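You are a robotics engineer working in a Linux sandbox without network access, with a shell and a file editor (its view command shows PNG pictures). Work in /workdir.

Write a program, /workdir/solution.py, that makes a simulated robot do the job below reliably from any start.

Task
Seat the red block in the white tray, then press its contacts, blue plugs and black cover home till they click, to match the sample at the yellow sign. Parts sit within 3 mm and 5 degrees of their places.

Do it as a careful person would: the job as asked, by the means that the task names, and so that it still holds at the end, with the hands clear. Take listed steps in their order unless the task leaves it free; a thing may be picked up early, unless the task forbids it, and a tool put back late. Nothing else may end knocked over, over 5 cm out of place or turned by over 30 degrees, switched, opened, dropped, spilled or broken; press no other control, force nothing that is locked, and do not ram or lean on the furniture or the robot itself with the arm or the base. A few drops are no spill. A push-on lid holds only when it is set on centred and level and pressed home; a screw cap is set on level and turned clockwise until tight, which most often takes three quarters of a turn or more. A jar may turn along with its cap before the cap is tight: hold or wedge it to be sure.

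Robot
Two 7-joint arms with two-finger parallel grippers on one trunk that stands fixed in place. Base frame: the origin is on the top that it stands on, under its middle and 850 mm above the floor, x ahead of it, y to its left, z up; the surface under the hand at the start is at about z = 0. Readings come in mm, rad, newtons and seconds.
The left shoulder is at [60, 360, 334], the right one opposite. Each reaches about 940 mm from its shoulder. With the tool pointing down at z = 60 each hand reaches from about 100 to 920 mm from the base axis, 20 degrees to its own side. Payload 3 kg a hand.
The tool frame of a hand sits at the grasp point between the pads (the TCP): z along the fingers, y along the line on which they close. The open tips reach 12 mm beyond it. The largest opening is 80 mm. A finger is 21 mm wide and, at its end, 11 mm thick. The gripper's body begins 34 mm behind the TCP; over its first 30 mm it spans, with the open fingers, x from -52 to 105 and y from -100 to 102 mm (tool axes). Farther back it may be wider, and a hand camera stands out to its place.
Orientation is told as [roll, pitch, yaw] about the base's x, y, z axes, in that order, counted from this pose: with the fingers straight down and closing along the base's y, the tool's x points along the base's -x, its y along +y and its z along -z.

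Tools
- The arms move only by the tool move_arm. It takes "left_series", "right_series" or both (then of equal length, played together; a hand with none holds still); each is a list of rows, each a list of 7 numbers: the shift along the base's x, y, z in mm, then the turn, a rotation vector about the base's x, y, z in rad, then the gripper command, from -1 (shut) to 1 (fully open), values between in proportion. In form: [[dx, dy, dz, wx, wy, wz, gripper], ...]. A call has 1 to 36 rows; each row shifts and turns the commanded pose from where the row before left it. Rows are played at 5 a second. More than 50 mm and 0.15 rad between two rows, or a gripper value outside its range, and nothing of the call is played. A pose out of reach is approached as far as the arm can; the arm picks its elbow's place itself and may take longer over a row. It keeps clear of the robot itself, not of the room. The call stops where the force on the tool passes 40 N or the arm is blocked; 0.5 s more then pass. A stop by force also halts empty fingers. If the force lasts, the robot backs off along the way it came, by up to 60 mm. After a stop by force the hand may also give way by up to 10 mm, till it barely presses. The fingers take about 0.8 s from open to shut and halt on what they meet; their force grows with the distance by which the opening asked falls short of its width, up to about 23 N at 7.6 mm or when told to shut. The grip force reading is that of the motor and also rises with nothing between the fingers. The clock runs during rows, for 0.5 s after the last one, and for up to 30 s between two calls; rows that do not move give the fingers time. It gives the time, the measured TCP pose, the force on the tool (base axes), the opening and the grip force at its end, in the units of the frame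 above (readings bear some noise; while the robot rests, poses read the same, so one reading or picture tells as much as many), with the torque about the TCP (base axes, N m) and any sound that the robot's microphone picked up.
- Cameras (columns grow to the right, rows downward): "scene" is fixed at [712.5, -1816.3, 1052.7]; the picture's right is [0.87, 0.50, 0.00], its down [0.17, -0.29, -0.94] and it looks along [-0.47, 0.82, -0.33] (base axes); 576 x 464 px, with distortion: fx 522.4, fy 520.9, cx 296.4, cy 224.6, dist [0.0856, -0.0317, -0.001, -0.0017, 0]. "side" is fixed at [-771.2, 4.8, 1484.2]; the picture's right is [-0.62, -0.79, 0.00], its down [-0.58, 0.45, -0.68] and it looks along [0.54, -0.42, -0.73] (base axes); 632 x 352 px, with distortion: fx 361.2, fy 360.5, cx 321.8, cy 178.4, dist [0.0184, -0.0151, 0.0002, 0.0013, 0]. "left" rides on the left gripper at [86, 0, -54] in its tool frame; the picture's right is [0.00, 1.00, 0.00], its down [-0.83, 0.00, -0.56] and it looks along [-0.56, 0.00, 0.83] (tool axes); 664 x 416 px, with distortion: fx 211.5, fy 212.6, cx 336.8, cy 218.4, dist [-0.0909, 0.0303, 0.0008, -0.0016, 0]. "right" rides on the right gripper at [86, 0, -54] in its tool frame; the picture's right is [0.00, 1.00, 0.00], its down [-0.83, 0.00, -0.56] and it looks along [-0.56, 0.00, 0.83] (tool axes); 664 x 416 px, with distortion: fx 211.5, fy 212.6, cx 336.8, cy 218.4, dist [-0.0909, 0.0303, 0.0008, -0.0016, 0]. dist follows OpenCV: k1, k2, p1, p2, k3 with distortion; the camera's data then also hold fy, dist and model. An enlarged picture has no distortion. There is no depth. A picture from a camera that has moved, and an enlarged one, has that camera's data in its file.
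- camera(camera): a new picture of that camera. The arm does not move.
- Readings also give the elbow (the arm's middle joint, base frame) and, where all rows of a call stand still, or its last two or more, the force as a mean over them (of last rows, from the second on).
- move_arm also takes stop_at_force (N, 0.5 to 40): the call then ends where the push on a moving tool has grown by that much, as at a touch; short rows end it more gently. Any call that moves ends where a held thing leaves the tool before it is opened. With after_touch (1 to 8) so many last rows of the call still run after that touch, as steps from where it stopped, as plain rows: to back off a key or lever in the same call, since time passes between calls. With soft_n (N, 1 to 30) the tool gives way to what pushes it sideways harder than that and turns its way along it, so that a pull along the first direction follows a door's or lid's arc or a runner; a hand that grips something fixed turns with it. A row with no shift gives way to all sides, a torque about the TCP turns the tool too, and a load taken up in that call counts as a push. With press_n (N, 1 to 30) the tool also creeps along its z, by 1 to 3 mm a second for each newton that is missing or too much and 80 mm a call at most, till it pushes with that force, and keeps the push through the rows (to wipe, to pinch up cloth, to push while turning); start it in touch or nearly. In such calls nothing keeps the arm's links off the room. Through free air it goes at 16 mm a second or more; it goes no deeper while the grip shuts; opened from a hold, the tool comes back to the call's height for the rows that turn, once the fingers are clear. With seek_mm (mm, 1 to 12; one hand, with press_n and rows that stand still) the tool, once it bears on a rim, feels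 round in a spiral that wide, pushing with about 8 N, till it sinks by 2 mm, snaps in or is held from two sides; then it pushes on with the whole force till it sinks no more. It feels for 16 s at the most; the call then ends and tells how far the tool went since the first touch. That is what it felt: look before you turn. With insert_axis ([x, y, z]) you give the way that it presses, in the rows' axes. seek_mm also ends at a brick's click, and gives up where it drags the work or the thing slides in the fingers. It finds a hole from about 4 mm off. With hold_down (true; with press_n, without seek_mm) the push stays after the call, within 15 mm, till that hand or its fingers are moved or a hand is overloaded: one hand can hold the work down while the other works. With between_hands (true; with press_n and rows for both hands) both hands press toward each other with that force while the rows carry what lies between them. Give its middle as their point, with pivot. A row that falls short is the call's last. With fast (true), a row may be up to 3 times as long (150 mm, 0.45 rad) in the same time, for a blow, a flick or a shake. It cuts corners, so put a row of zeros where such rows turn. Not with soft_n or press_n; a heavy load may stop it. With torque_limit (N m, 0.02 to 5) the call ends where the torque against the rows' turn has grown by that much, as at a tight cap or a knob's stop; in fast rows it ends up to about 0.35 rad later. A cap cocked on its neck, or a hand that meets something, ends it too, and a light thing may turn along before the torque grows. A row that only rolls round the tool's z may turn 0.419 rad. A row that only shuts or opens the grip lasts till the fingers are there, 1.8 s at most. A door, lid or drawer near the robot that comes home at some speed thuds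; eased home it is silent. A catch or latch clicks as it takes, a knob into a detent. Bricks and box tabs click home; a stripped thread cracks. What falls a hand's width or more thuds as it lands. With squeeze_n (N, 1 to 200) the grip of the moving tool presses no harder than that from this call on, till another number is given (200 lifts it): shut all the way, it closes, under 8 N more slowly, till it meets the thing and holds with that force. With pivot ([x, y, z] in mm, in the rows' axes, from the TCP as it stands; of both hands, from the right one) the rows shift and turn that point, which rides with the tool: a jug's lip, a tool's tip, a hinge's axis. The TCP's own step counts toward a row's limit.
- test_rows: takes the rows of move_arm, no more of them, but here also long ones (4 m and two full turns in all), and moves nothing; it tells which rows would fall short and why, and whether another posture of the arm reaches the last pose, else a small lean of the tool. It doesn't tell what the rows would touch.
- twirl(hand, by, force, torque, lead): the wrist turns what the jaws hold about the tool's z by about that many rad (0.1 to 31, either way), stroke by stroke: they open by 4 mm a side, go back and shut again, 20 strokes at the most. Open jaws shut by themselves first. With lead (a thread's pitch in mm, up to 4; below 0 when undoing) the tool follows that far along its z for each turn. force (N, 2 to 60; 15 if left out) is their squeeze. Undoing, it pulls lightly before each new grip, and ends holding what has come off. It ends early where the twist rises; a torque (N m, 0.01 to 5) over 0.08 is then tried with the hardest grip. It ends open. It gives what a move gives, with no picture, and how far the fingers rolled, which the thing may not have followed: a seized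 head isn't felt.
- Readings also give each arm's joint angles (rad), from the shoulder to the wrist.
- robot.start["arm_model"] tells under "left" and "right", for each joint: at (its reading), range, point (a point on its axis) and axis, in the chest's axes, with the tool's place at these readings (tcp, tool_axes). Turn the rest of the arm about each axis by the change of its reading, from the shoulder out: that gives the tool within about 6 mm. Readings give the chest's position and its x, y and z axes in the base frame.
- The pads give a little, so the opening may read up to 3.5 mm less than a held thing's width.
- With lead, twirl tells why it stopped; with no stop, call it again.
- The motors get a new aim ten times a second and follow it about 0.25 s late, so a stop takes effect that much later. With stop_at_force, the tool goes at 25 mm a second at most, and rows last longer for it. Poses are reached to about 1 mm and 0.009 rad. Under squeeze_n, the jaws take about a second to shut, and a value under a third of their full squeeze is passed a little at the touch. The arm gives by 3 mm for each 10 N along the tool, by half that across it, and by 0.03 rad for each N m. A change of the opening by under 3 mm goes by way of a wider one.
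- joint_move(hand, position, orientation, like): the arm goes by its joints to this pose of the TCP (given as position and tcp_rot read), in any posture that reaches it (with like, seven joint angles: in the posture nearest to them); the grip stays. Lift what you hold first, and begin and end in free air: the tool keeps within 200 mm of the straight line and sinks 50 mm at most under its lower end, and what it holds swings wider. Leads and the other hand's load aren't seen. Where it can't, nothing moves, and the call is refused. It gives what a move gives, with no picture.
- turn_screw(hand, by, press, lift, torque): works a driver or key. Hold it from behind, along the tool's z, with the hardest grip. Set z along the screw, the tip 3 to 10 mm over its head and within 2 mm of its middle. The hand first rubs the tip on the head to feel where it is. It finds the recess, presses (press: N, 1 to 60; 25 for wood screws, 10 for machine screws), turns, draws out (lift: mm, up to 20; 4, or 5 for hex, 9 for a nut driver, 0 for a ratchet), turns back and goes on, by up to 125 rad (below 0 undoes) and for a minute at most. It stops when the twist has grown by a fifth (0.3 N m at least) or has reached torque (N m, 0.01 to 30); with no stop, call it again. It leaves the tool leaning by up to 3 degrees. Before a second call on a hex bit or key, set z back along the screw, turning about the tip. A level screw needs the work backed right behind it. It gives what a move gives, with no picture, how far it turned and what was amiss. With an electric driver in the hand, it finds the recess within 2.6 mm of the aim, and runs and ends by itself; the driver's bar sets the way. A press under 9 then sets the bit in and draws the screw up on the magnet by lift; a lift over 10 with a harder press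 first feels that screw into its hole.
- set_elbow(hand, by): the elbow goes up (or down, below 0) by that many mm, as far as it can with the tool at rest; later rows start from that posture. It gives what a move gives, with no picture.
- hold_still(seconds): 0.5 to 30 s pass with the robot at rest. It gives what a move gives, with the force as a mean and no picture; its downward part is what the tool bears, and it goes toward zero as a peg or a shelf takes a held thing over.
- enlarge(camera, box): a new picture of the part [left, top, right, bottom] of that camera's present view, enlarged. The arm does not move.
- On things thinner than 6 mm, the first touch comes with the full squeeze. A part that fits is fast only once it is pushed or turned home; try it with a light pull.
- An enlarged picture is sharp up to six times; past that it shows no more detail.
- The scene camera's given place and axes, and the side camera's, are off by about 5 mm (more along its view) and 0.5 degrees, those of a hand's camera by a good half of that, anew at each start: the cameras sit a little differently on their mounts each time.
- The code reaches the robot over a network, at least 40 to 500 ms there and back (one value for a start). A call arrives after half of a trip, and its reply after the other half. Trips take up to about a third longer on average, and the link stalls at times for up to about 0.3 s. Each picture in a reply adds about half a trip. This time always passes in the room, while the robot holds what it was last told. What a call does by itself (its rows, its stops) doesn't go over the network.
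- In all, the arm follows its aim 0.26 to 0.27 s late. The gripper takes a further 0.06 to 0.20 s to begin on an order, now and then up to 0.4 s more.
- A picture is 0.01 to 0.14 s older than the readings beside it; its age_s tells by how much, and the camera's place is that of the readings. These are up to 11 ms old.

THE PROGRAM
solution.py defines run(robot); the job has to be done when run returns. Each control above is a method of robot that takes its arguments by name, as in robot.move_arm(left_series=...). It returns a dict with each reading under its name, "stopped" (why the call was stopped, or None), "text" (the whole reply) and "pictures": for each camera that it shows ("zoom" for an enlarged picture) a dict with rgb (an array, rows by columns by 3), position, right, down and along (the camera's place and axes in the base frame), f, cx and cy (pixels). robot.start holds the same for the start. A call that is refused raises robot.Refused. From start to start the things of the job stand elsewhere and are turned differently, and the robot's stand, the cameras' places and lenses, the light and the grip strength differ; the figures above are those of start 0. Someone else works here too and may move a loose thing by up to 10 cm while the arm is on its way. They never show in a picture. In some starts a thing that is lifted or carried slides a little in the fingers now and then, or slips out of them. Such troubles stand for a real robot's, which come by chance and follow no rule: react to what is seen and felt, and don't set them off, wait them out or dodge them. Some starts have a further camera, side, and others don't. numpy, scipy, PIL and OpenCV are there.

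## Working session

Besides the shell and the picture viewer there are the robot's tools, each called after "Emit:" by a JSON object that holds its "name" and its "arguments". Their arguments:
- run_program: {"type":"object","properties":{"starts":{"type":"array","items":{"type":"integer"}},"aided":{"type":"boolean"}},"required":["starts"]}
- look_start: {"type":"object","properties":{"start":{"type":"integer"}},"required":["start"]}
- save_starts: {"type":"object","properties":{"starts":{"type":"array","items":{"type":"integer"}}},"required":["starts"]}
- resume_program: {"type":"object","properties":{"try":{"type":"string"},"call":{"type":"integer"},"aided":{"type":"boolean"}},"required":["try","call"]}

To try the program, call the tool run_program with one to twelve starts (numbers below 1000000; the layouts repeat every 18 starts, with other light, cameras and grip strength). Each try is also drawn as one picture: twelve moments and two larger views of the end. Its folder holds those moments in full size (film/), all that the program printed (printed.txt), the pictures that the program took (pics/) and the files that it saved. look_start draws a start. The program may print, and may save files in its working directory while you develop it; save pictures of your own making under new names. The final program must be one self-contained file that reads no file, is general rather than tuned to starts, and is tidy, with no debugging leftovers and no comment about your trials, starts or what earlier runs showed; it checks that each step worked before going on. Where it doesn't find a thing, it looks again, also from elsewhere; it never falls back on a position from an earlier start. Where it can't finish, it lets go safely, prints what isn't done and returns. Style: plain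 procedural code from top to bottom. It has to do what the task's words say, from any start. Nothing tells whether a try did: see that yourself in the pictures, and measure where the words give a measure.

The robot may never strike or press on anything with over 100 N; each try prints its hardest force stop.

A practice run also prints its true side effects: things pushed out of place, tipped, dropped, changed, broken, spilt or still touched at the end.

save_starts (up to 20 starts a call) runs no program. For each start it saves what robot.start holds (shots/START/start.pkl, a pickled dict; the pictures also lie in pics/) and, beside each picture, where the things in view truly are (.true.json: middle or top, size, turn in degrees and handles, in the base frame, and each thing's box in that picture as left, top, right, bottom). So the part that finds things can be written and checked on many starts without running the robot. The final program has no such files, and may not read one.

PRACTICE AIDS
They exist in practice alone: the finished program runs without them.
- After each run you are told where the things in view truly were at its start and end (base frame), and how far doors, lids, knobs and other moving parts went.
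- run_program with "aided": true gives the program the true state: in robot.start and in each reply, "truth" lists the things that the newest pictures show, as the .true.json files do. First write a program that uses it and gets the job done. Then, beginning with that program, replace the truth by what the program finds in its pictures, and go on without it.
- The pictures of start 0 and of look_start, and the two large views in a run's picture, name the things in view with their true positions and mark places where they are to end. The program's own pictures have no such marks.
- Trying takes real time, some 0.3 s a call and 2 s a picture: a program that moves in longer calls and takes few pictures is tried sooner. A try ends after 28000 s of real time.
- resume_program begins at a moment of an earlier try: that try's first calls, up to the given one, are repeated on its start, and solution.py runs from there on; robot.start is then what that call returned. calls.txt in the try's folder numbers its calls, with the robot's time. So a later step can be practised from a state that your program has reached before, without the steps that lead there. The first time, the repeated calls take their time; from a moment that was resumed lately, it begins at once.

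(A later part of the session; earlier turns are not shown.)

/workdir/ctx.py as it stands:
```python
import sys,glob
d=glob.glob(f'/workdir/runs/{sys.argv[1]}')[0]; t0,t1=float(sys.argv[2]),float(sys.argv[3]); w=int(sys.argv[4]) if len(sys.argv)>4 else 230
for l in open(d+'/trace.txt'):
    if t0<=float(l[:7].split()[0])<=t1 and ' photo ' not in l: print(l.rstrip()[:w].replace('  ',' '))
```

Emit:
{"name": "run_program", "arguments": {"starts": [8100,8101,8102,8103,8105,8107,8109,8111], "aided": true}}

```text
start 8100: the program ran to its end; ended at 617 s after 260 calls; force stops 0; side effects: none; picture: runs/046_start8100/film.png
truly, at the start (base frame, mm): white tray middle [415.0, 71.0, 12.0], turned -27.0 degrees; red block middle [563.0, -60.0, 12.0], turned -141.0 degrees; silver contact middle [505.0, -178.0, 21.0], turned 174.0 degrees; gold contact middle [323.0, -94.0, 21.0], turned 111.0 degrees; silver contact middle [414.0, -81.0, 25.0], turned 135.0 degrees; blue plug middle [254.0, 2.0, 19.0], turned -114.0 degrees; blue plug middle [207.0, 88.0, 19.0], turned 80.0 degrees; silver contact middle [478.0, -161.0, 21.0], turned 143.0 degrees; silver contact middle [401.0, -129.0, 21.0], turned 100.0 degrees; gold contact middle [254.0, 98.0, 21.0], turned -19.0 degrees; black cover middle [306.0, 226.0, 10.0], turned -55.0 degrees; hopper lid middle [539.0, -470.0, 140.0], turned to -0.0 degrees (shut 0.0, open 112.0); contact rack middle [357.0, -25.0, 10.0], turned 135.0 degrees
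truly, at the end (base frame, mm): white tray middle [415.0, 71.0, 12.0], turned -27.0 degrees; red block middle [415.0, 71.0, 27.0], turned -27.0 degrees; silver contact middle [505.0, -178.0, 21.0], turned 174.0 degrees; gold contact middle [323.0, -94.0, 21.0], turned 111.0 degrees; silver contact middle [414.0, -81.0, 25.0], turned 135.0 degrees; blue plug middle [254.0, 2.0, 19.0], turned -114.0 degrees; blue plug middle [207.0, 88.0, 19.0], turned 80.0 degrees; silver contact middle [478.0, -161.0, 21.0], turned 143.0 degrees; silver contact middle [401.0, -129.0, 21.0], turned 100.0 degrees; gold contact middle [254.0, 98.0, 21.0], turned -19.0 degrees; black cover middle [415.0, 71.0, 40.0], turned 153.0 degrees; hopper lid middle [539.0, -470.0, 140.0], turned to -0.0 degrees (shut 0.0, open 112.0); backlight button middle [653.0, -455.0, 34.0], slid to -0.0 (shut 0.0, open 4.0)
truly, parts that move: hopper lid turns from 0 (shut) to 112 (open) degrees: -0 at the start, -0 to -0 on the way, -0 at the end; backlight button slides from 0 (shut) to 4 (open) mm: -0 at the start, -0 to -0 on the way, -0 at the end
183 SPOIL 0 <563.3 -59.7 40.1|39.6 -0.2 46.0>
232 SPOIL 1 <430.2 123.2 31.0|-26.5 -0.2 -11.8>
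291 cover: there was no room to take it
354 cover: there was no room to take it
419 cover: there was no room to take it
468 cover: there was no room to take it
508 cover: there was no room to take it
547 cover: there was no room to take it
617 Done.
real 2158 cpu 476 pics 66 clicks 1

start 8101: the program ran to its end; ended at 1191 s after 626 calls; force stops 0; side effects: none; picture: runs/046_start8101/film.png
truly, at the start (base frame, mm): white tray middle [491.0, -1.0, 12.0], turned 114.0 degrees; red block middle [571.0, -137.0, 12.0], turned -131.0 degrees; silver contact middle [436.0, -154.0, 21.0], turned -136.0 degrees; gold contact middle [388.0, 56.0, 21.0], turned -79.0 degrees; silver contact middle [283.0, -126.0, 21.0], turned 35.0 degrees; blue plug middle [264.0, 0.0, 19.0], turned -1.0 degrees; blue plug middle [218.0, -68.0, 19.0], turned 19.0 degrees; silver contact middle [379.0, -122.0, 21.0], turned 56.0 degrees; silver contact middle [310.0, -26.0, 21.0], turned 38.0 degrees; gold contact middle [331.0, 66.0, 21.0], turned -34.0 degrees; black cover middle [332.0, 140.0, 10.0], turned -135.0 degrees; hopper lid middle [539.0, -470.0, 140.0], turned to -0.0 degrees (shut 0.0, open 112.0); backlight button middle [653.0, -455.0, 34.0], slid to -0.0 (shut 0.0, open 4.0); contact rack middle [357.0, -25.0, 10.0], turned 135.0 degrees
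truly, at the end (base frame, mm): white tray middle [491.0, -1.0, 12.0], turned 114.0 degrees; red block middle [491.0, -1.0, 27.0], turned 114.0 degrees; silver contact middle [436.0, -154.0, 21.0], turned -136.0 degrees; gold contact middle [388.0, 56.0, 21.0], turned -79.0 degrees; silver contact middle [283.0, -126.0, 21.0], turned 35.0 degrees; blue plug middle [264.0, 0.0, 19.0], turned -1.0 degrees; blue plug middle [218.0, -68.0, 19.0], turned 19.0 degrees; silver contact middle [379.0, -122.0, 21.0], turned 56.0 degrees; silver contact middle [310.0, -26.0, 21.0], turned 38.0 degrees; gold contact middle [331.0, 66.0, 21.0], turned -34.0 degrees; black cover middle [541.0, 35.0, 14.0], turned -65.0 degrees; hopper lid middle [539.0, -470.0, 140.0], turned to -0.0 degrees (shut 0.0, open 112.0); backlight button middle [653.0, -455.0, 34.0], slid to -0.0 (shut 0.0, open 4.0)
truly, parts that move: hopper lid turns from 0 (shut) to 112 (open) degrees: -0 at the start, -0 to -0 on the way, -0 at the end; backlight button slides from 0 (shut) to 4 (open) mm: -0 at the start, -0 to -0 on the way, -0 at the end
188 SPOIL 0 <570.3 -136.9 44.0|20.1 -0.1 45.9>
254 SPOIL: there was no room to take it
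306 SPOIL 1 <537.3 30.5 31.5|114.0 0.1 11.7>
387 cover: it was not found
467 cover: it was not found
535 cover: it was not found
605 cover: it was not found
686 cover: it was not found
755 cover: there was no room to take it
815 cover: it was not found
895 cover: it was not found
970 cover: it was not found
1048 cover: it was not found
1107 cover: it was not found
1174 cover: it was not found
1190 Not done: cover
real 2867 cpu 666 pics 197 clicks 0

start 8102: the program ran to its end; ended at 766 s after 309 calls; force stops 0; side effects: none; picture: runs/046_start8102/film.png
truly, at the start (base frame, mm): white tray middle [450.0, 45.0, 12.0], turned -54.0 degrees; red block middle [592.0, -177.0, 12.0], turned -95.0 degrees; silver contact middle [528.0, -90.0, 21.0], turned -160.0 degrees; gold contact middle [356.0, -89.0, 21.0], turned 135.0 degrees; silver contact middle [364.0, 23.0, 21.0], turned 28.0 degrees; blue plug middle [211.0, -24.0, 19.0], turned -158.0 degrees; blue plug middle [183.0, 77.0, 19.0], turned -86.0 degrees; silver contact middle [447.0, -168.0, 21.0], turned -50.0 degrees; silver contact middle [407.0, -145.0, 21.0], turned -12.0 degrees; gold contact middle [277.0, -85.0, 21.0], turned 133.0 degrees; black cover middle [336.0, 127.0, 10.0], turned -133.0 degrees; hopper lid middle [539.0, -470.0, 140.0], turned to -0.0 degrees (shut 0.0, open 112.0); backlight button middle [653.0, -455.0, 34.0], slid to -0.0 (shut 0.0, open 4.0); contact rack middle [357.0, -25.0, 10.0], turned 135.0 degrees
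truly, at the end (base frame, mm): white tray middle [450.0, 45.0, 12.0], turned -54.0 degrees; red block middle [450.0, 45.0, 27.0], turned -54.0 degrees; silver contact middle [528.0, -90.0, 21.0], turned -160.0 degrees; gold contact middle [356.0, -89.0, 21.0], turned 135.0 degrees; silver contact middle [364.0, 23.0, 21.0], turned 28.0 degrees; blue plug middle [211.0, -24.0, 19.0], turned -158.0 degrees; blue plug middle [183.0, 77.0, 19.0], turned -86.0 degrees; silver contact middle [447.0, -168.0, 21.0], turned -50.0 degrees; silver contact middle [407.0, -145.0, 21.0], turned -12.0 degrees; gold contact middle [277.0, -85.0, 21.0], turned 133.0 degrees; black cover middle [450.0, 45.0, 40.0], turned 126.0 degrees; hopper lid middle [539.0, -470.0, 140.0], turned to -0.0 degrees (shut 0.0, open 112.0); backlight button middle [653.0, -455.0, 34.0], slid to -0.0 (shut 0.0, open 4.0)
truly, parts that move: hopper lid turns from 0 (shut) to 112 (open) degrees: -0 at the start, -0 to -0 on the way, -0 at the end; backlight button slides from 0 (shut) to 4 (open) mm: -0 at the start, -0 to -0 on the way, -0 at the end
160 SPOIL: it is no longer where it was
201 SPOIL 0 <592.2 -177.6 43.5|99.7 0.2 46.2>
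288 SPOIL: there was no room to take it
339 SPOIL 1 <500.2 77.8 31.7|-54.0 -0.2 -11.8>
419 cover: there was no room to take it
459 cover: there was no room to take it
505 cover: there was no room to take it
544 cover: there was no room to take it
582 cover: there was no room to take it
620 cover: there was no room to take it
662 cover: there was no room to take it
719 cover: there was no room to take it
766 Done.
real 2428 cpu 548 pics 76 clicks 1

start 8103: the program ran to its end; ended at 1282 s after 382 calls; force stops 0; side effects: cb cover on the floor; picture: runs/046_start8103/film.png
truly, at the start (base frame, mm): white tray middle [448.0, 63.0, 12.0], turned 141.0 degrees; red block middle [569.0, -93.0, 12.0], turned 81.0 degrees; silver contact middle [371.0, -142.0, 21.0], turned 174.0 degrees; gold contact middle [504.0, -35.0, 21.0], turned -54.0 degrees; silver contact middle [454.0, -44.0, 21.0], turned -135.0 degrees; silver contact middle [407.0, -162.0, 21.0], turned 88.0 degrees; silver contact middle [222.0, -30.0, 21.0], turned -116.0 degrees; gold contact middle [373.0, -80.0, 24.0], turned -155.0 degrees; black cover middle [348.0, 129.0, 10.0], turned -135.0 degrees; hopper lid middle [539.0, -470.0, 140.0], turned to -0.0 degrees (shut 0.0, open 112.0); contact rack middle [397.0, -72.0, 10.0], turned 138.0 degrees; backlight button middle [653.0, -455.0, 34.0], slid to -0.0 (shut 0.0, open 4.0)
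truly, at the end (base frame, mm): white tray middle [448.0, 63.0, 12.0], turned 141.0 degrees; red block middle [448.0, 63.0, 27.0], turned 141.0 degrees; silver contact middle [371.0, -142.0, 21.0], turned 174.0 degrees; gold contact middle [504.0, -35.0, 21.0], turned -54.0 degrees; silver contact middle [454.0, -44.0, 21.0], turned -135.0 degrees; blue plug middle [290.0, 56.0, 19.0], turned -87.0 degrees; blue plug middle [333.0, 198.0, 19.0], turned 163.0 degrees; silver contact middle [407.0, -162.0, 21.0], turned 88.0 degrees; silver contact middle [222.0, -30.0, 21.0], turned -116.0 degrees; gold contact middle [373.0, -80.0, 24.0], turned -155.0 degrees; black cover middle [177.0, 408.0, -840.0], turned 173.0 degrees; hopper lid middle [539.0, -470.0, 140.0], turned to -0.0 degrees (shut 0.0, open 112.0); backlight button middle [653.0, -455.0, 34.0], slid to -0.0 (shut 0.0, open 4.0)
truly, parts that move: hopper lid turns from 0 (shut) to 112 (open) degrees: -0 at the start, -0 to -0 on the way, -0 at the end; backlight button slides from 0 (shut) to 4 (open) mm: -0 at the start, -0 to -0 on the way, -0 at the end
194 SPOIL 0 <569.7 -93.5 40.6|-179.8 -0.0 46.1>
256 SPOIL 1 <491.1 101.6 30.9|141.1 0.1 12.1>
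608 cover: it was not found
1223 cover: it was not found
1243 cover: it was not found
1243 cover: it was not found
1243 cover: it was not found
1243 cover: it was not found
1243 cover: it was not found
1243 cover: it was not found
1243 cover: it was not found
1243 cover: it was not found
1243 cover: it was not found
1243 cover: it was not found
1282 Not done: cover
real 3678 cpu 1389 pics 114 clicks 0

start 8105: the program ran to its end; ended at 1202 s after 352 calls; force stops 0; side effects: cb cover on the floor; picture: runs/046_start8105/film.png
truly, at the start (base frame, mm): white tray middle [465.0, 61.0, 12.0], turned 132.0 degrees; red block middle [574.0, -87.0, 12.0], turned 4.0 degrees; silver contact middle [358.0, -185.0, 21.0], turned 128.0 degrees; gold contact middle [392.0, 32.0, 21.0], turned -87.0 degrees; silver contact middle [438.0, -13.0, 21.0], turned -102.0 degrees; silver contact middle [377.0, -134.0, 21.0], turned -173.0 degrees; gold contact middle [357.0, 56.0, 21.0], turned -123.0 degrees; black cover middle [343.0, 138.0, 10.0], turned -124.0 degrees; hopper lid middle [539.0, -470.0, 140.0], turned to -0.0 degrees (shut 0.0, open 112.0); backlight button middle [653.0, -455.0, 34.0], slid to -0.0 (shut 0.0, open 4.0); straight pin middle [451.0, -572.0, 110.0], turned 21.0 degrees; straight pin middle [439.0, -568.0, 110.0], turned 63.0 degrees; bent pin middle [419.0, -556.0, 110.0], turned 45.0 degrees; straight pin middle [430.0, -572.0, 110.0], turned 72.0 degrees; straight pin middle [423.0, -571.0, 110.0], turned 73.0 degrees; straight pin middle [415.0, -567.0, 110.0], turned 100.0 degrees
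truly, at the end (base frame, mm): white tray middle [465.0, 61.0, 12.0], turned 132.0 degrees; red block middle [465.0, 61.0, 27.0], turned 132.0 degrees; silver contact middle [358.0, -185.0, 21.0], turned 128.0 degrees; gold contact middle [392.0, 32.0, 21.0], turned -87.0 degrees; silver contact middle [438.0, -13.0, 21.0], turned -102.0 degrees; blue plug middle [254.0, -81.0, 19.0], turned -124.0 degrees; blue plug middle [177.0, -5.0, 19.0], turned 88.0 degrees; silver contact middle [300.0, -79.0, 21.0], turned 57.0 degrees; silver contact middle [377.0, -134.0, 21.0], turned -173.0 degrees; gold contact middle [357.0, 56.0, 21.0], turned -123.0 degrees; black cover middle [640.0, 151.0, -840.0], turned 149.0 degrees; hopper lid middle [539.0, -470.0, 140.0], turned to -0.0 degrees (shut 0.0, open 112.0); backlight button middle [653.0, -455.0, 34.0], slid to -0.0 (shut 0.0, open 4.0)
truly, parts that move: hopper lid turns from 0 (shut) to 112 (open) degrees: -0 at the start, -0 to -0 on the way, -0 at the end; backlight button slides from 0 (shut) to 4 (open) mm: -0 at the start, -0 to -0 on the way, -0 at the end
184 SPOIL 0 <573.7 -86.2 45.0|-180.0 0.1 -46.0>
241 SPOIL 1 <501.2 102.4 30.3|131.6 0.2 11.9>
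639 cover: it was not found
1164 cover: it was not found
1164 cover: it was not found
1164 cover: it was not found
1164 cover: it was not found
1164 cover: it was not found
1164 cover: it was not found
1164 cover: it was not found
1164 cover: it was not found
1164 cover: it was not found
1164 cover: it was not found
1164 cover: it was not found
1202 Not done: cover
real 3708 cpu 1387 pics 106 clicks 0

start 8107: the program ran to its end; ended at 1162 s after 620 calls; force stops 0; side effects: none; picture: runs/046_start8107/film.png
truly, at the start (base frame, mm): white tray middle [524.0, -23.0, 12.0], turned 122.0 degrees; red block middle [635.0, -147.0, 12.0], turned 13.0 degrees; silver contact middle [459.0, -191.0, 21.0], turned -90.0 degrees; gold contact middle [441.0, -60.0, 21.0], turned -73.0 degrees; silver contact middle [483.0, -95.0, 21.0], turned 18.0 degrees; blue plug middle [232.0, 10.0, 19.0], turned 96.0 degrees; blue plug middle [378.0, 50.0, 19.0], turned -143.0 degrees; silver contact middle [406.0, -139.0, 21.0], turned 75.0 degrees; silver contact middle [284.0, -91.0, 21.0], turned -110.0 degrees; gold contact middle [328.0, -57.0, 21.0], turned 160.0 degrees; black cover middle [355.0, 130.0, 10.0], turned 75.0 degrees; hopper lid middle [574.0, -505.0, 140.0], turned to -0.0 degrees (shut 0.0, open 112.0); backlight button middle [688.0, -490.0, 34.0], slid to -0.0 (shut 0.0, open 4.0); contact rack middle [392.0, -60.0, 10.0], turned 135.0 degrees; straight pin middle [486.0, -607.0, 110.0], turned 21.0 degrees; straight pin middle [458.0, -607.0, 110.0], turned 73.0 degrees
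truly, at the end (base frame, mm): white tray middle [524.0, -23.0, 12.0], turned 122.0 degrees; red block middle [524.0, -23.0, 27.0], turned 122.0 degrees; silver contact middle [459.0, -191.0, 21.0], turned -90.0 degrees; gold contact middle [441.0, -60.0, 21.0], turned -73.0 degrees; silver contact middle [483.0, -95.0, 21.0], turned 18.0 degrees; blue plug middle [232.0, 10.0, 19.0], turned 96.0 degrees; blue plug middle [378.0, 50.0, 19.0], turned -143.0 degrees; silver contact middle [406.0, -139.0, 21.0], turned 75.0 degrees; silver contact middle [284.0, -91.0, 21.0], turned -110.0 degrees; gold contact middle [328.0, -57.0, 21.0], turned 160.0 degrees; black cover middle [574.0, 6.0, 14.0], turned 122.0 degrees; hopper lid middle [574.0, -505.0, 140.0], turned to -0.0 degrees (shut 0.0, open 112.0); backlight button middle [688.0, -490.0, 34.0], slid to -0.0 (shut 0.0, open 4.0)
truly, parts that move: hopper lid turns from 0 (shut) to 112 (open) degrees: -0 at the start, -0 to -0 on the way, -0 at the end; backlight button slides from 0 (shut) to 4 (open) mm: -0 at the start, -0 to -0 on the way, -0 at the end
192 SPOIL 0 <634.2 -149.1 44.8|20.1 0.0 45.7>
246 SPOIL 1 <570.2 5.4 31.4|122.3 0.1 12.1>
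328 cover: it was not found
408 cover: it was not found
480 cover: it was not found
554 cover: it was not found
641 cover: it was not found
721 cover: it was not found
792 cover: it was not found
873 cover: it was not found
948 cover: it was not found
1026 cover: it was not found
1087 cover: it was not found
1155 cover: it was not found
1161 Not done: cover
real 2715 cpu 588 pics 198 clicks 0

start 8109: the program ran to its end; ended at 852 s after 315 calls; force stops 0; side effects: none; picture: runs/046_start8109/film.png
truly, at the start (base frame, mm): white tray middle [469.0, 75.0, 12.0], turned 146.0 degrees; red block middle [571.0, -37.0, 12.0], turned -136.0 degrees; silver contact middle [408.0, -139.0, 21.0], turned -84.0 degrees; gold contact middle [382.0, -67.0, 21.0], turned 33.0 degrees; silver contact middle [452.0, -119.0, 21.0], turned 159.0 degrees; blue plug middle [257.0, 38.0, 19.0], turned 78.0 degrees; blue plug middle [275.0, 69.0, 19.0], turned -30.0 degrees; silver contact middle [406.0, -93.0, 21.0], turned 111.0 degrees; silver contact middle [330.0, -94.0, 21.0], turned 50.0 degrees; gold contact middle [347.0, 123.0, 21.0], turned -62.0 degrees; black cover middle [383.0, 217.0, 10.0], turned -46.0 degrees; hopper lid middle [574.0, -434.0, 140.0], turned to -0.0 degrees (shut 0.0, open 112.0); contact rack middle [392.0, 11.0, 10.0], turned 135.0 degrees; straight pin middle [459.0, -557.0, 110.0], turned 158.0 degrees; straight pin middle [458.0, -565.0, 110.0], turned 179.0 degrees
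truly, at the end (base frame, mm): white tray middle [469.0, 75.0, 12.0], turned 146.0 degrees; red block middle [469.0, 75.0, 27.0], turned 146.0 degrees; silver contact middle [408.0, -139.0, 21.0], turned -84.0 degrees; gold contact middle [382.0, -67.0, 21.0], turned 33.0 degrees; silver contact middle [452.0, -119.0, 21.0], turned 159.0 degrees; blue plug middle [257.0, 38.0, 19.0], turned 78.0 degrees; blue plug middle [275.0, 69.0, 19.0], turned -30.0 degrees; silver contact middle [406.0, -93.0, 21.0], turned 111.0 degrees; silver contact middle [330.0, -94.0, 21.0], turned 50.0 degrees; gold contact middle [347.0, 123.0, 21.0], turned -62.0 degrees; black cover middle [469.0, 75.0, 40.0], turned 146.0 degrees; hopper lid middle [574.0, -434.0, 140.0], turned to -0.0 degrees (shut 0.0, open 112.0)
truly, parts that move: hopper lid turns from 0 (shut) to 112 (open) degrees: -0 at the start, -0 to -0 on the way, -0 at the end
131 block: it is no longer where it was
250 SPOIL 0 <568.1 -125.1 40.3|-40.5 -0.0 45.8>
306 SPOIL 1 <499.7 123.1 32.5|145.4 -0.0 12.3>
389 cover: it was not found
497 cover: there was no room to take it
503 cover: there was no room to take it
584 cover: there was no room to take it
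625 cover: there was no room to take it
665 cover: there was no room to take it
708 cover: there was no room to take it
753 cover: there was no room to take it
790 cover: there was no room to take it
852 Done.
real 2366 cpu 514 pics 81 clicks 1

start 8111: the program ran to its end; ended at 565 s after 205 calls; force stops 0; side effects: none; picture: runs/046_start8111/film.png
truly, at the start (base frame, mm): white tray middle [432.0, 63.0, 12.0], turned -64.0 degrees; red block middle [575.0, -137.0, 12.0], turned -102.0 degrees; silver contact middle [507.0, -75.0, 21.0], turned -33.0 degrees; gold contact middle [262.0, 12.0, 21.0], turned -150.0 degrees; silver contact middle [310.0, -60.0, 21.0], turned -79.0 degrees; blue plug middle [339.0, 40.0, 19.0], turned -127.0 degrees; blue plug middle [299.0, 198.0, 19.0], turned 34.0 degrees; silver contact middle [391.0, -59.0, 25.0], turned 135.0 degrees; silver contact middle [532.0, -5.0, 21.0], turned -55.0 degrees; gold contact middle [243.0, -103.0, 21.0], turned -80.0 degrees; black cover middle [345.0, 148.0, 10.0], turned -136.0 degrees; hopper lid middle [539.0, -470.0, 140.0], turned to -0.0 degrees (shut 0.0, open 112.0); contact rack middle [357.0, -25.0, 10.0], turned 135.0 degrees; backlight button middle [653.0, -455.0, 34.0], slid to -0.0 (shut 0.0, open 4.0)
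truly, at the end (base frame, mm): white tray middle [432.0, 63.0, 12.0], turned -64.0 degrees; red block middle [432.0, 63.0, 27.0], turned -64.0 degrees; silver contact middle [507.0, -75.0, 21.0], turned -33.0 degrees; gold contact middle [262.0, 12.0, 21.0], turned -150.0 degrees; silver contact middle [310.0, -60.0, 21.0], turned -79.0 degrees; blue plug middle [339.0, 40.0, 19.0], turned -127.0 degrees; blue plug middle [299.0, 198.0, 19.0], turned 34.0 degrees; silver contact middle [391.0, -59.0, 25.0], turned 135.0 degrees; silver contact middle [532.0, -5.0, 21.0], turned -55.0 degrees; gold contact middle [243.0, -103.0, 21.0], turned -80.0 degrees; black cover middle [483.0, 99.0, 15.0], turned 121.0 degrees; hopper lid middle [539.0, -470.0, 140.0], turned to -0.0 degrees (shut 0.0, open 112.0); backlight button middle [653.0, -455.0, 34.0], slid to -0.0 (shut 0.0, open 4.0)
truly, parts that move: hopper lid turns from 0 (shut) to 112 (open) degrees: -0 at the start, -0 to -0 on the way, -0 at the end; backlight button slides from 0 (shut) to 4 (open) mm: -0 at the start, -0 to -0 on the way, -0 at the end
180 SPOIL 0 <575.1 -138.2 40.6|-40.1 0.0 46.0>
232 SPOIL 1 <475.9 94.7 29.9|116.5 0.1 12.2>
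276 cover: there was no room to take it
298 cover: there was no room to take it
320 cover: there was no room to take it
346 cover: there was no room to take it
372 cover: there was no room to take it
400 cover: there was no room to take it
423 cover: there was no room to take it
450 cover: there was no room to take it
475 cover: there was no room to take it
501 cover: there was no room to take it
521 cover: there was no room to take it
542 cover: there was no room to take it
565 Not done: cover
real 1859 cpu 430 pics 58 clicks 0
```

```bash
cd /workdir; for s in 8103 8105; do echo ==== $s; t=$(grep 'SPOIL 1' runs/046_start$s/printed.txt | cut -d' ' -f1); python3 ctx.py 046_start$s $((t-6)) $((t+75)) 190 | grep -v noway; done
```

```text
==== 8103
 251.9  play r 24 <494.7 105.2 119.5|140.7 -0.1 11.9> err [ 0.6 0.9 -0.9] F [-0.2 -0.6 -1.2] w 49.80 e-74 [ 286. -226. 520.]
 254.0  play r 4 6.0 <494.0 104.4 89.1|141.1 0.4 12.1> err [-0.1 0.1 0.4] F [ 0.3 0.1 -0.9] w 49.80 e-75 [ 295. -218. 512.]
 256.5  play r 6 4.0 <494.0 104.0 48.1|141.1 0.3 12.1> err [-0.1 -0.3 -0.6] F [ 0.5 -1. -1.1] w 49.80 e-81 [ 312. -209. 492.]
 256.5 PRINT SPOIL 1 <491.1 101.6 30.9|141.1 0.1 12.1>
 257.9  play r 1 <493.9 103.9 48.1|141.1 0.3 12.1> err [-0.2 -0.3 -0.4] F [ 0.4 -0.8 0.2] w 74.90 e-80 [ 308. -212. 490.] ['heard: thud']
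 259.9  play r 2 <492.1 104.7 97.2|141.1 0.3 12.2> err [-1.9 0.6 -1.1] F [ 0.6 -0.3 -0.4] w 74.90 e-77 [ 294. -221. 514.] ['heard: thud']
 259.9 == seat_cover real 558 cpu 91
 259.9 == search_patch [491.1 101.6 30.9] real 558 cpu 91
 264.1  play r 14 <438.8 168.0 224.6|51.9 7.7 -0.4> err [-0.2 -0.4 -0.1] F [0. 0.1 0. ] w 74.90 e-38 [ 220. -202. 571.]
 266.9  play r 5 <589.7 61.4 224.1|52.2 10.0 0.1> err [ 0.3 -1.6 2.1] F [-0.3 0.2 0.2] w 74.90 e-27 [ 269. -228. 544.]
 269.4  play r 3 <506.5 98.8 228.1|52.2 5.1 -0.1> err [-0.7 -1.3 -0.7] F [0. 0. 0.] w 74.90 e-30 [ 225. -234. 586.]
 269.4 find_part [pic29,pic30,pic31] cover None None
 269.4 propped [pic29,pic30,pic31] cover None None
 269.4 find_pins [pic29,pic30,pic31] g[503.3 -34.7 20.6  0.5]:0.80 s[460.2 -51.2  4.9 93.7]:0.25 s[354. 177.8 20.8  4.3]:0.23 s[448.2 167.5 20.7  6.6]:0.20 s[369.2 250.4  4.3 91.
 269.4 == survey real 821 cpu 171
 302.1  play r 5 <384.1 -23.3 327.0|52.2 4.9 0.0> err [-2.5 1.9 -1.8] F [ 0.7 -0.4 -0.3] w 74.90 e20 [ 63. -328. 660.]
 305.0  play r 5 <444.6 128.7 299.6|52.5 32.9 0.2> err [2. 1.1 1.4] F [ 0.7 -0.3 0.4] w 74.90 e-30 [ 252. -166. 519.]
 308.6  play r 5 <558.5 -43.2 307.6|52.3 21.0 0.0> err [-1.5 1.7 -1.4] F [0.6 0.5 0.1] w 74.90 e-19 [ 234. -272. 597.]
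 313.1  play r 9 <271.6 150.8 314.3|52.6 17.0 0.1> err [0.2 0.7 0.9] F [-0.7 1. -0.1] w 74.90 e-36 [ 148. -241. 626.]
 313.1 find_part [pic32,pic33,pic34,pic35] block <448.5 63.2 14.8|141.2 0.0 0.0> 0.85
 313.1 find_part [pic32,pic33,pic34,pic35] cover None None
 313.1 find_part [pic32,pic33,pic34,pic35] rack <396.9 -72.1 -0.4|138.0 0.0 0.0> 0.84
 313.1 find_pins [pic32,pic33,pic34,pic35] b[290.2 56.8 18.5  1.1]:0.70 g[504.1 -35.5 20.5  0.6]:0.67 g[372.6 -79.4 24.  8.1]:0.66 b[334.4 197.8 18.4  0.4]:0.66 s[222.2 -29.5 20.
 313.1 == survey real 939 cpu 203
==== 8105
 236.2  play r 12 <503.3 105.0 130.5|-48.0 -0.2 -11.9> err [ 0.1 -0.9 2.1] F [-0.2 0.6 -1.2] w 49.90 e-2 [ 236. -178. 537.]
 238.6  play r 6 6.0 <503.2 105.6 85.9|-48.5 -0.2 -12.0> err [-0. -0.3 -1.7] F [-0.1 0.7 -0.8] w 49.90 e3 [ 243. -162. 520.]
 240.9  play r 5 4.0 <503.2 105.5 47.3|-48.4 -0.2 -11.9> err [-0. -0.4 -0.3] F [-0.5 1.1 -0.2] w 49.90 e0 [ 252. -158. 500.]
 240.9 PRINT SPOIL 1 <501.2 102.4 30.3|131.6 0.2 11.9>
 242.3  play r 1 <503.0 105.7 46.8|-48.0 0.0 -12.2> err [-0.2 -0. -0.7] F [0.3 0. 0.5] w 74.90 e1 [ 254. -154. 501.] ['heard: thud, thud']
 243.4  play r 2 <503.0 106.9 96.4|-48.0 0.0 -12.2> err [-0.1 1.2 -0.8] F [ 0. -0.2 -0.1] w 74.90 e2 [ 242. -166. 523.]
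 243.4 == seat_cover real 583 cpu 91
 243.4 == search_patch [501.2 102.4 30.3] real 583 cpu 91
 247.7  play r 16 <448.8 167.6 224.2|53.6 8.3 -0.1> err [ 0.7 -0.5 -0.5] F [0.6 0.5 0.1] w 74.90 e-32 [ 221. -197. 566.]
 250.2  play r 5 <599.9 63.6 222.4|53.3 10.1 0.0> err [-0.7 -2.1 0.4] F [ 0.2 -0.4 0. ] w 74.90 e-22 [ 273. -221. 538.]
 252.2  play r 3 <515.9 101.7 227.3|53.4 4.9 -0.1> err [-1.8 0.5 -1.5] F [0. 0.7 0.5] w 74.90 e-27 [ 227. -228. 577.]
 252.2 find_part [pic29,pic30,pic31] cover None None
 252.2 propped [pic29,pic30,pic31] cover None None
 252.2 find_pins [pic29,pic30,pic31] g[391.4 32.7 20.9  0.4]:0.79 s[436.6 -12.7 21.1  2.7]:0.59 s[430.8 -26.1  1.  97.7]:0.44 s[386.8 227.9 20.9  5.5]:0.26 g[365.  55.5 21.2  5.
 252.2 == survey real 856 cpu 170
 284.4  play r 5 <392.4 -21.9 327.9|53.5 4.6 0.0> err [ 0.6 -2.6 -0.8] F [-0.5 -0.2 -0.6] w 74.90 e17 [ 67. -328. 658.]
 287.0  play r 5 <447.9 134.9 297.2|53.9 33.1 0.4> err [ 3.1 0.4 -0.9] F [-0.5 0.3 -0.4] w 74.90 e-26 [ 252. -158. 507.]
 289.4  play r 5 <567.3 -36.0 308.2|53.6 21.3 -0.0> err [ 1.7 -0.5 -0.7] F [-0.2 -0.3 -0.6] w 74.90 e-12 [ 238. -261. 590.]
 292.7  play r 9 <273.6 153.2 315.1|53.5 17.1 0.0> err [ 0.4 -0.5 1.7] F [-0.3 -0.2 0.2] w 74.90 e-34 [ 148. -235. 623.]
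 292.7 find_part [pic32,pic33,pic34,pic35] block <463.0 60.1 14.3|131.9 0.0 0.0> 0.80
 292.7 find_part [pic32,pic33,pic34,pic35] cover None None
 292.7 find_part [pic32,pic33,pic34,pic35] rack <356.0 -24.9 0.2|135.2 -0.0 0.0> 0.80
 292.7 find_pins [pic32,pic33,pic34,pic35] b[252.4 -81.7 19.4  0.6]:0.73 b[176.1 -4.7 19.4  0.9]:0.69 g[391.2 32.2 20.9  0.7]:0.65 g[355.9 55.8 20.8  0.6]:0.65 s[ 357.1 -185.6  
 292.7 == survey real 976 cpu 199
```

```bash
cd /workdir && for s in 8100 8101 8102 8107 8109 8111; do echo ==== $s; t=$(grep 'SPOIL 0' runs/046_start$s/printed.txt | cut -d' ' -f1); python3 ctx.py 046_start$s $((t)) $((t+330)) 170 | grep -E 'PRINT|propped|best_part|grasp|push_out|closed|find_part.*cover|lower' | head -32; done
```

```text
==== 8100
 194.7 find_part [pic25,pic26,pic27] cover <555.5 -41.1 -1.0|28.5 -0.0 0.0> 0.80
 210.6 best_part [pic28,pic29] cover <555.5 -40.7 -1.0|28.7 0.0 0.0> 0.85
 221.0 grasp cover <555.5 -40.7 -1.0|28.7 0.0 0.0> [right,<555.5 -40.7 16.0|28.7 0.0 0.0>] 68
 225.3 closed <0.7 0.0 16.0|0.0 -0.3 -0.0> 49.60
 231.6 PRINT SPOIL 1 <430.2 123.2 31.0|-26.5 -0.2 -11.8>
 240.6 find_part [pic31,pic32,pic33] cover None None
 240.6 propped [pic31,pic32,pic33] cover <431.1 124.7 7.1|153.4 0.1 43.1> 0.81
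 273.6 best_part [pic34,pic35] cover <431.1 124.6 8.1|153.3 0.4 43.0> 0.81
 286.4 grasp cover <431.1 124.6 8.1|153.3 0.4 43.0> [right,<439.9 143.0 44.8|63.8 0.0 0.0>] 0
 288.2 lower 0.52
 291.4 PRINT cover: there was no room to take it
 298.6 find_part [pic36,pic37,pic38] cover <433.2 129.4 -1.5|152.6 0.0 0.0> 0.42
 315.4 best_part [pic39,pic40] cover None None
 321.3 find_part [pic41,pic42,pic43] cover None None
 321.3 propped [pic41,pic42,pic43] cover <430.1 122.8 4.5|153.3 0.1 26.6> 0.81
 354.4 best_part [pic44,pic45] cover <430.0 122.9 4.9|153.5 -0.0 26.3> 0.89
 354.4 == push_out cover <430.0 122.9 4.9|153.5 -0.0 26.3> real 1483 cpu 332
 354.4 PRINT cover: there was no room to take it
 387.1 best_part [pic46,pic47] cover <430.4 123.2 4.6|153.5 -0.1 26.3> 0.88
 387.1 == push_out cover <430.4 123.2 4.6|153.5 -0.1 26.3> real 1614 cpu 365
 416.1 grasp cover <430.4 123.2 4.6|153.5 -0.1 26.3> [right,<496.2 90.4 18.0|63.5 0.0 0.0>] 0
 418.4 lower 10.60
 419.4 PRINT cover: there was no room to take it
 423.9 best_part [pic48,pic49] cover <431.3 124.4 4.3|152.9 -0.4 24.8> 0.89
 423.9 == push_out cover <431.3 124.4 4.3|152.9 -0.4 24.8> real 1753 cpu 396
 463.5 grasp cover <431.3 124.4 4.3|152.9 -0.4 24.8> [left,<496.7 90.8 18.0|-117.1 0.0 0.0>] 0
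 465.8 lower 10.10
 467.6 PRINT cover: there was no room to take it
 471.9 best_part [pic50,pic51] cover <431.9 124.6 4.7|152.2 0.1 24.5> 0.77
 471.9 == push_out cover <431.9 124.6 4.7|152.2 0.1 24.5> real 1858 cpu 425
 504.2 grasp cover <431.9 124.6 4.7|152.2 0.1 24.5> [left,<496.9 90.4 18.0|62.2 0.0 0.0>] 0
 506.5 lower 10.30
==== 8101
 199.4 find_part [pic23,pic24,pic25] cover None None
 199.4 propped [pic23,pic24,pic25] cover <573.8 -148.1 6.9|20.4 -0.5 -41.8> 0.82
 234.3 best_part [pic26,pic27] cover <573.8 -148.2 8.2|20.5 -0.0 -42.2> 0.80
 248.4 grasp cover <573.8 -148.2 8.2|20.5 -0.0 -42.2> [right,<566.8 -129.5 44.8|110.5 0.0 0.0>] 0
 250.4 lower 0.19
 254.1 PRINT SPOIL: there was no room to take it
 263.3 find_part [pic28,pic29,pic30] cover <575.3 -151.1 -0.7|20.4 0.0 0.0> 0.83
 281.4 best_part [pic31,pic32] cover <574.6 -150.8 -0.2|20.5 0.0 0.0> 0.85
 293.8 grasp cover <574.6 -150.8 -0.2|20.5 0.0 0.0> [right,<574.6 -150.8 16.8|20.5 0.0 0.0>] 68
 299.1 closed <-0.1 -0.0 18.1|0.0 0.1 0.0> 49.80
 306.4 PRINT SPOIL 1 <537.3 30.5 31.5|114.0 0.1 11.7>
 317.2 find_part [pic34,pic35,pic36] cover <541.2 36.1 -1.4|114.3 0.0 0.0> 0.47
 334.8 best_part [pic37,pic38] cover None None
 342.4 find_part [pic39,pic40,pic41] cover <543.3 36.7 1.0|114.7 0.0 0.0> 0.43
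 360.9 best_part [pic42,pic43] cover None None
 368.4 find_part [pic44,pic45,pic46] cover <542.1 36.4 -1.4|114.7 0.0 0.0> 0.48
 387.4 best_part [pic47,pic48] cover None None
 387.4 PRINT cover: it was not found
 394.5 find_part [pic49,pic50,pic51] cover <541.9 36.2 -1.6|114.7 0.0 0.0> 0.51
 416.2 best_part [pic52,pic53] cover None None
 424.1 find_part [pic54,pic55,pic56] cover <542.2 36.0 -1.3|114.8 0.0 0.0> 0.48
 444.2 best_part [pic57,pic58] cover None None
 449.8 find_part [pic59,pic60] cover <541.7 36.2 -0.9|114.6 0.0 0.0> 0.50
 467.2 best_part [pic61,pic62] cover None None
 467.2 PRINT cover: it was not found
 472.6 find_part [pic63,pic64] cover <542.0 35.6 -0.8|117.3 -0.0 0.0> 0.45
 490.3 best_part [pic65,pic66] cover None None
 495.5 find_part [pic67,pic68] cover <541.7 36.3 -1.1|114.5 0.0 0.0> 0.51
 512.4 best_part [pic69,pic70] cover None None
==== 8102
 201.2 PRINT SPOIL 0 <592.2 -177.6 43.5|99.7 0.2 46.2>
 212.2 find_part [pic29,pic30,pic31] cover <581.1 -178.8 -13.0|81.0 0.0 0.0> 0.43
 230.8 best_part [pic32,pic33] cover None None
 238.3 find_part [pic34,pic35,pic36] cover None None
 238.3 propped [pic34,pic35,pic36] cover <589.3 -179.7 7.8|81.8 -0.5 -41.9> 0.79
 272.2 best_part [pic37,pic38] cover <588.8 -180.4 9.7|81.6 0.3 -44.1> 0.73
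 281.4 grasp cover <588.8 -180.4 9.7|81.6 0.3 -44.1> [right,<568.1 -177.0 46.5|81.3 0.0 0.0>] 0
 284.1 lower 0.29
 287.6 PRINT SPOIL: there was no room to take it
 294.6 find_part [pic39,pic40,pic41] cover <592.3 -179.7 -0.6|81.8 -0.0 0.0> 0.78
 311.2 best_part [pic42,pic43] cover <591.9 -180.6 -0.4|81.9 -0.0 0.0> 0.80
 321.8 grasp cover <591.9 -180.6 -0.4|81.9 -0.0 0.0> [right,<591.9 -180.6 16.6|81.9 -0.0 0.0>] 68
 326.8 closed <1.0 0.0 17.2|0.0 -0.3 -0.0> 49.70
 338.6 PRINT SPOIL 1 <500.2 77.8 31.7|-54.0 -0.2 -11.8>
 349.7 find_part [pic45,pic46,pic47] cover None None
 349.7 propped [pic45,pic46,pic47] cover <498.2 71.8 3.6|126.8 -0.3 25.1> 0.83
 383.5 best_part [pic48,pic49] cover <498.4 71.9 4.3|126.8 -0.1 25.1> 0.92
 383.5 == push_out cover <498.4 71.9 4.3|126.8 -0.1 25.1> real 1517 cpu 352
 415.6 grasp cover <498.4 71.9 4.3|126.8 -0.1 25.1> [right,<454.3 130.8 18.0|36.8 0.0 0.0>] 0
 418.0 lower 10.10
 419.1 PRINT cover: there was no room to take it
 424.0 best_part [pic50,pic51] cover <500.0 73.6 4.4|128.0 -0.6 24.5> 0.89
 424.0 == push_out cover <500.0 73.6 4.4|128.0 -0.6 24.5> real 1647 cpu 384
 455.3 grasp cover <500.0 73.6 4.4|128.0 -0.6 24.5> [right,<454.7 131.5 18.0|38.0 0.0 0.0>] 0
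 457.7 lower 9.50
 458.8 PRINT cover: there was no room to take it
 463.4 best_part [pic52,pic53] cover <501.7 74.9 3.9|128.3 -0.5 23.1> 0.89
 463.4 == push_out cover <501.7 74.9 3.9|128.3 -0.5 23.1> real 1782 cpu 413
 501.5 grasp cover <501.7 74.9 3.9|128.3 -0.5 23.1> [left,<456.2 132.5 18.0|38.3 0.0 0.0>] 0
 503.9 lower 9.00
 504.9 PRINT cover: there was no room to take it
 512.6 best_part [pic54,pic55] cover <501.9 75.1 4.7|128.0 -0.4 22.5> 0.87
==== 8107
 192.2 PRINT SPOIL 0 <634.2 -149.1 44.8|20.1 0.0 45.7>
 203.8 find_part [pic23,pic24,pic25] cover <632.9 -143.3 -0.2|23.1 0.0 0.0> 0.84
 221.8 best_part [pic26,pic27] cover <633.1 -143.0 -0.7|23.2 0.0 0.0> 0.89
 233.2 grasp cover <633.1 -143.0 -0.7|23.2 0.0 0.0> [right,<633.1 -143.0 16.3|23.2 0.0 0.0>] 68
 238.4 closed <1.3 0.0 15.7|-0.0 0.3 -0.0> 49.70
 245.9 PRINT SPOIL 1 <570.2 5.4 31.4|122.3 0.1 12.1>
 256.3 find_part [pic29,pic30,pic31] cover <575.8 6.2 -1.4|123.4 -0.0 0.0> 0.46
 274.6 best_part [pic32,pic33] cover None None
 282.2 find_part [pic34,pic35,pic36] cover <575.8 5.7 -1.5|123.9 0.0 0.0> 0.46
 302.6 best_part [pic37,pic38] cover None None
 309.9 find_part [pic39,pic40,pic41] cover <576.1 6.5 -1.4|122.1 0.0 0.0> 0.49
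 327.9 best_part [pic42,pic43] cover None None
 327.9 PRINT cover: it was not found
 333.7 find_part [pic44,pic45] cover <574.4 5.3 -0.6|123.3 0.0 0.0> 0.45
 349.5 best_part [pic46,pic47] cover None None
 356.6 find_part [pic48,pic49,pic50] cover <575.9 6.4 -1.4|122.0 0.0 0.0> 0.50
 377.4 best_part [pic51,pic52] cover None None
 386.5 find_part [pic53,pic54,pic55] cover <576.3 5.8 -1.3|124.2 0.0 0.0> 0.45
 408.5 best_part [pic56,pic57] cover None None
 408.5 PRINT cover: it was not found
 414.3 find_part [pic58,pic59] cover <576.3 6.5 -1.2|121.8 0.0 -0.0> 0.49
 431.4 best_part [pic60,pic61] cover None None
 438.2 find_part [pic62,pic63] cover <576.0 6.0 -0.8|124.6 0.0 0.0> 0.45
 456.1 best_part [pic64,pic65] cover None None
 462.0 find_part [pic66,pic67] cover <575.9 6.4 -0.6|121.6 0.0 0.0> 0.49
 480.5 best_part [pic68,pic69] cover None None
 480.5 PRINT cover: it was not found
 486.1 find_part [pic70,pic71] cover <576.0 5.9 -0.8|124.7 0.0 0.0> 0.44
 504.5 best_part [pic72,pic73] cover None None
 510.3 find_part [pic74,pic75] cover <575.7 6.9 -0.1|121.8 0.0 0.0> 0.49
==== 8109
 263.3 find_part [pic29,pic30,pic31] cover <559.4 -135.7 -0.8|139.2 -0.0 0.0> 0.73
 280.4 best_part [pic32,pic33] cover <559.1 -135.7 -0.4|139.3 -0.0 -0.0> 0.72
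 293.2 grasp cover <559.1 -135.7 -0.4|139.3 -0.0 -0.0> [right,<559.1 -135.7 16.6|-40.7 0.0 0.0>] 68
 298.8 closed <0.1 -0.0 17.1|180.0 0.3 -0.0> 50.00
 305.7 PRINT SPOIL 1 <499.7 123.1 32.5|145.4 -0.0 12.3>
 317.9 find_part [pic35,pic36,pic37] cover <497.0 130.1 -0.1|145.6 -0.0 0.0> 0.41
 334.8 best_part [pic38,pic39] cover None None
 343.1 find_part [pic40,pic41,pic42] cover <496.3 129.2 -0.8|147.1 0.0 0.0> 0.42
 359.1 best_part [pic43,pic44] cover None None
 367.3 find_part [pic45,pic46,pic47] cover <496.6 130.1 -0.2|145.6 -0.0 0.0> 0.41
 389.1 best_part [pic48,pic49] cover None None
 389.1 PRINT cover: it was not found
 397.2 find_part [pic50,pic51,pic52] cover <496.0 128.0 -0.7|148.8 0.0 0.0> 0.40
 416.5 best_part [pic53,pic54] cover None None
 425.0 find_part [pic55,pic56,pic57] cover None None
 425.0 propped [pic55,pic56,pic57] cover <491.1 122.4 4.7|145.6 0.0 26.4> 0.84
 460.4 best_part [pic58,pic59] cover <491.5 123.0 4.7|145.6 0.0 26.5> 0.92
 460.4 == push_out cover <491.5 123.0 4.7|145.6 0.0 26.5> real 1455 cpu 307
 493.0 grasp cover <491.5 123.0 4.7|145.6 0.0 26.5> [right,<552.1 81.4 18.0|55.6 0.0 0.0>] 0
 495.6 lower 10.30
 496.9 PRINT cover: there was no room to take it
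 503.4 best_part [pic60,pic61] cover <492.1 122.3 7.1|148.3 -0.1 25.5> 0.40
 503.4 == push_out cover <492.1 122.3 7.1|148.3 -0.1 25.5> real 1602 cpu 343
 503.4 PRINT cover: there was no room to take it
 538.3 best_part [pic62,pic63] cover <494.2 125.7 4.3|144.4 -0.1 24.1> 0.88
 538.3 == push_out cover <494.2 125.7 4.3|144.4 -0.1 24.1> real 1735 cpu 373
==== 8111
 180.1 PRINT SPOIL 0 <575.1 -138.2 40.6|-40.1 0.0 46.0>
 192.7 find_part [pic25,pic26,pic27] cover <571.3 -144.8 -0.5|138.1 -0.0 -0.0> 0.82
 209.1 best_part [pic28,pic29] cover <571.5 -144.6 -0.4|138.1 -0.0 -0.0> 0.83
 220.4 grasp cover <571.5 -144.6 -0.4|138.1 -0.0 -0.0> [right,<571.5 -144.6 16.6|138.1 -0.0 -0.0>] 68
 225.1 closed <1.2 -0.0 15.8|0.0 0.1 0.0> 49.80
 232.3 PRINT SPOIL 1 <475.9 94.7 29.9|116.5 0.1 12.2>
 241.9 find_part [pic31,pic32,pic33] cover None None
 241.9 propped [pic31,pic32,pic33] cover <477.5 95.4 6.4|120.8 0.5 34.4> 0.89
 275.7 best_part [pic34,pic35] cover <477.7 96.0 6.4|121.0 0.2 34.3> 0.92
 275.7 == push_out cover <477.7 96.0 6.4|121.0 0.2 34.3> real 889 cpu 190
 275.7 PRINT cover: there was no room to take it
 297.5 best_part [pic36,pic37] cover <477.9 95.9 6.5|121.0 0.1 34.4> 0.90
 297.5 == push_out cover <477.9 95.9 6.5|121.0 0.1 34.4> real 946 cpu 209
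 297.5 PRINT cover: there was no room to take it
 319.6 best_part [pic38,pic39] cover <477.9 95.9 6.5|121.0 0.3 34.4> 0.90
 319.6 == push_out cover <477.9 95.9 6.5|121.0 0.3 34.4> real 1043 cpu 233
 319.6 PRINT cover: there was no room to take it
 346.2 best_part [pic40,pic41] cover <478.0 96.3 6.2|121.1 -0.0 34.0> 0.93
 346.2 == push_out cover <478.0 96.3 6.2|121.1 -0.0 34.0> real 1139 cpu 257
 346.2 PRINT cover: there was no room to take it
 372.1 best_part [pic42,pic43] cover <478.0 96.0 6.4|121.0 0.1 34.2> 0.92
 372.1 == push_out cover <478.0 96.0 6.4|121.0 0.1 34.2> real 1256 cpu 282
 372.1 PRINT cover: there was no room to take it
 399.8 best_part [pic44,pic45] cover <477.7 96.2 6.4|121.0 -0.0 34.4> 0.89
 399.8 == push_out cover <477.7 96.2 6.4|121.0 -0.0 34.4> real 1345 cpu 303
 399.8 PRINT cover: there was no room to take it
 423.4 best_part [pic46,pic47] cover <478.1 96.1 6.2|121.0 0.2 34.0> 0.93
 423.4 == push_out cover <478.1 96.1 6.2|121.0 0.2 34.0> real 1445 cpu 327
 423.4 PRINT cover: there was no room to take it
 449.8 best_part [pic48,pic49] cover <477.7 95.7 6.9|120.9 0.3 34.4> 0.89
 449.8 == push_out cover <477.7 95.7 6.9|120.9 0.3 34.4> real 1518 cpu 351
 449.8 PRINT cover: there was no room to take it
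```

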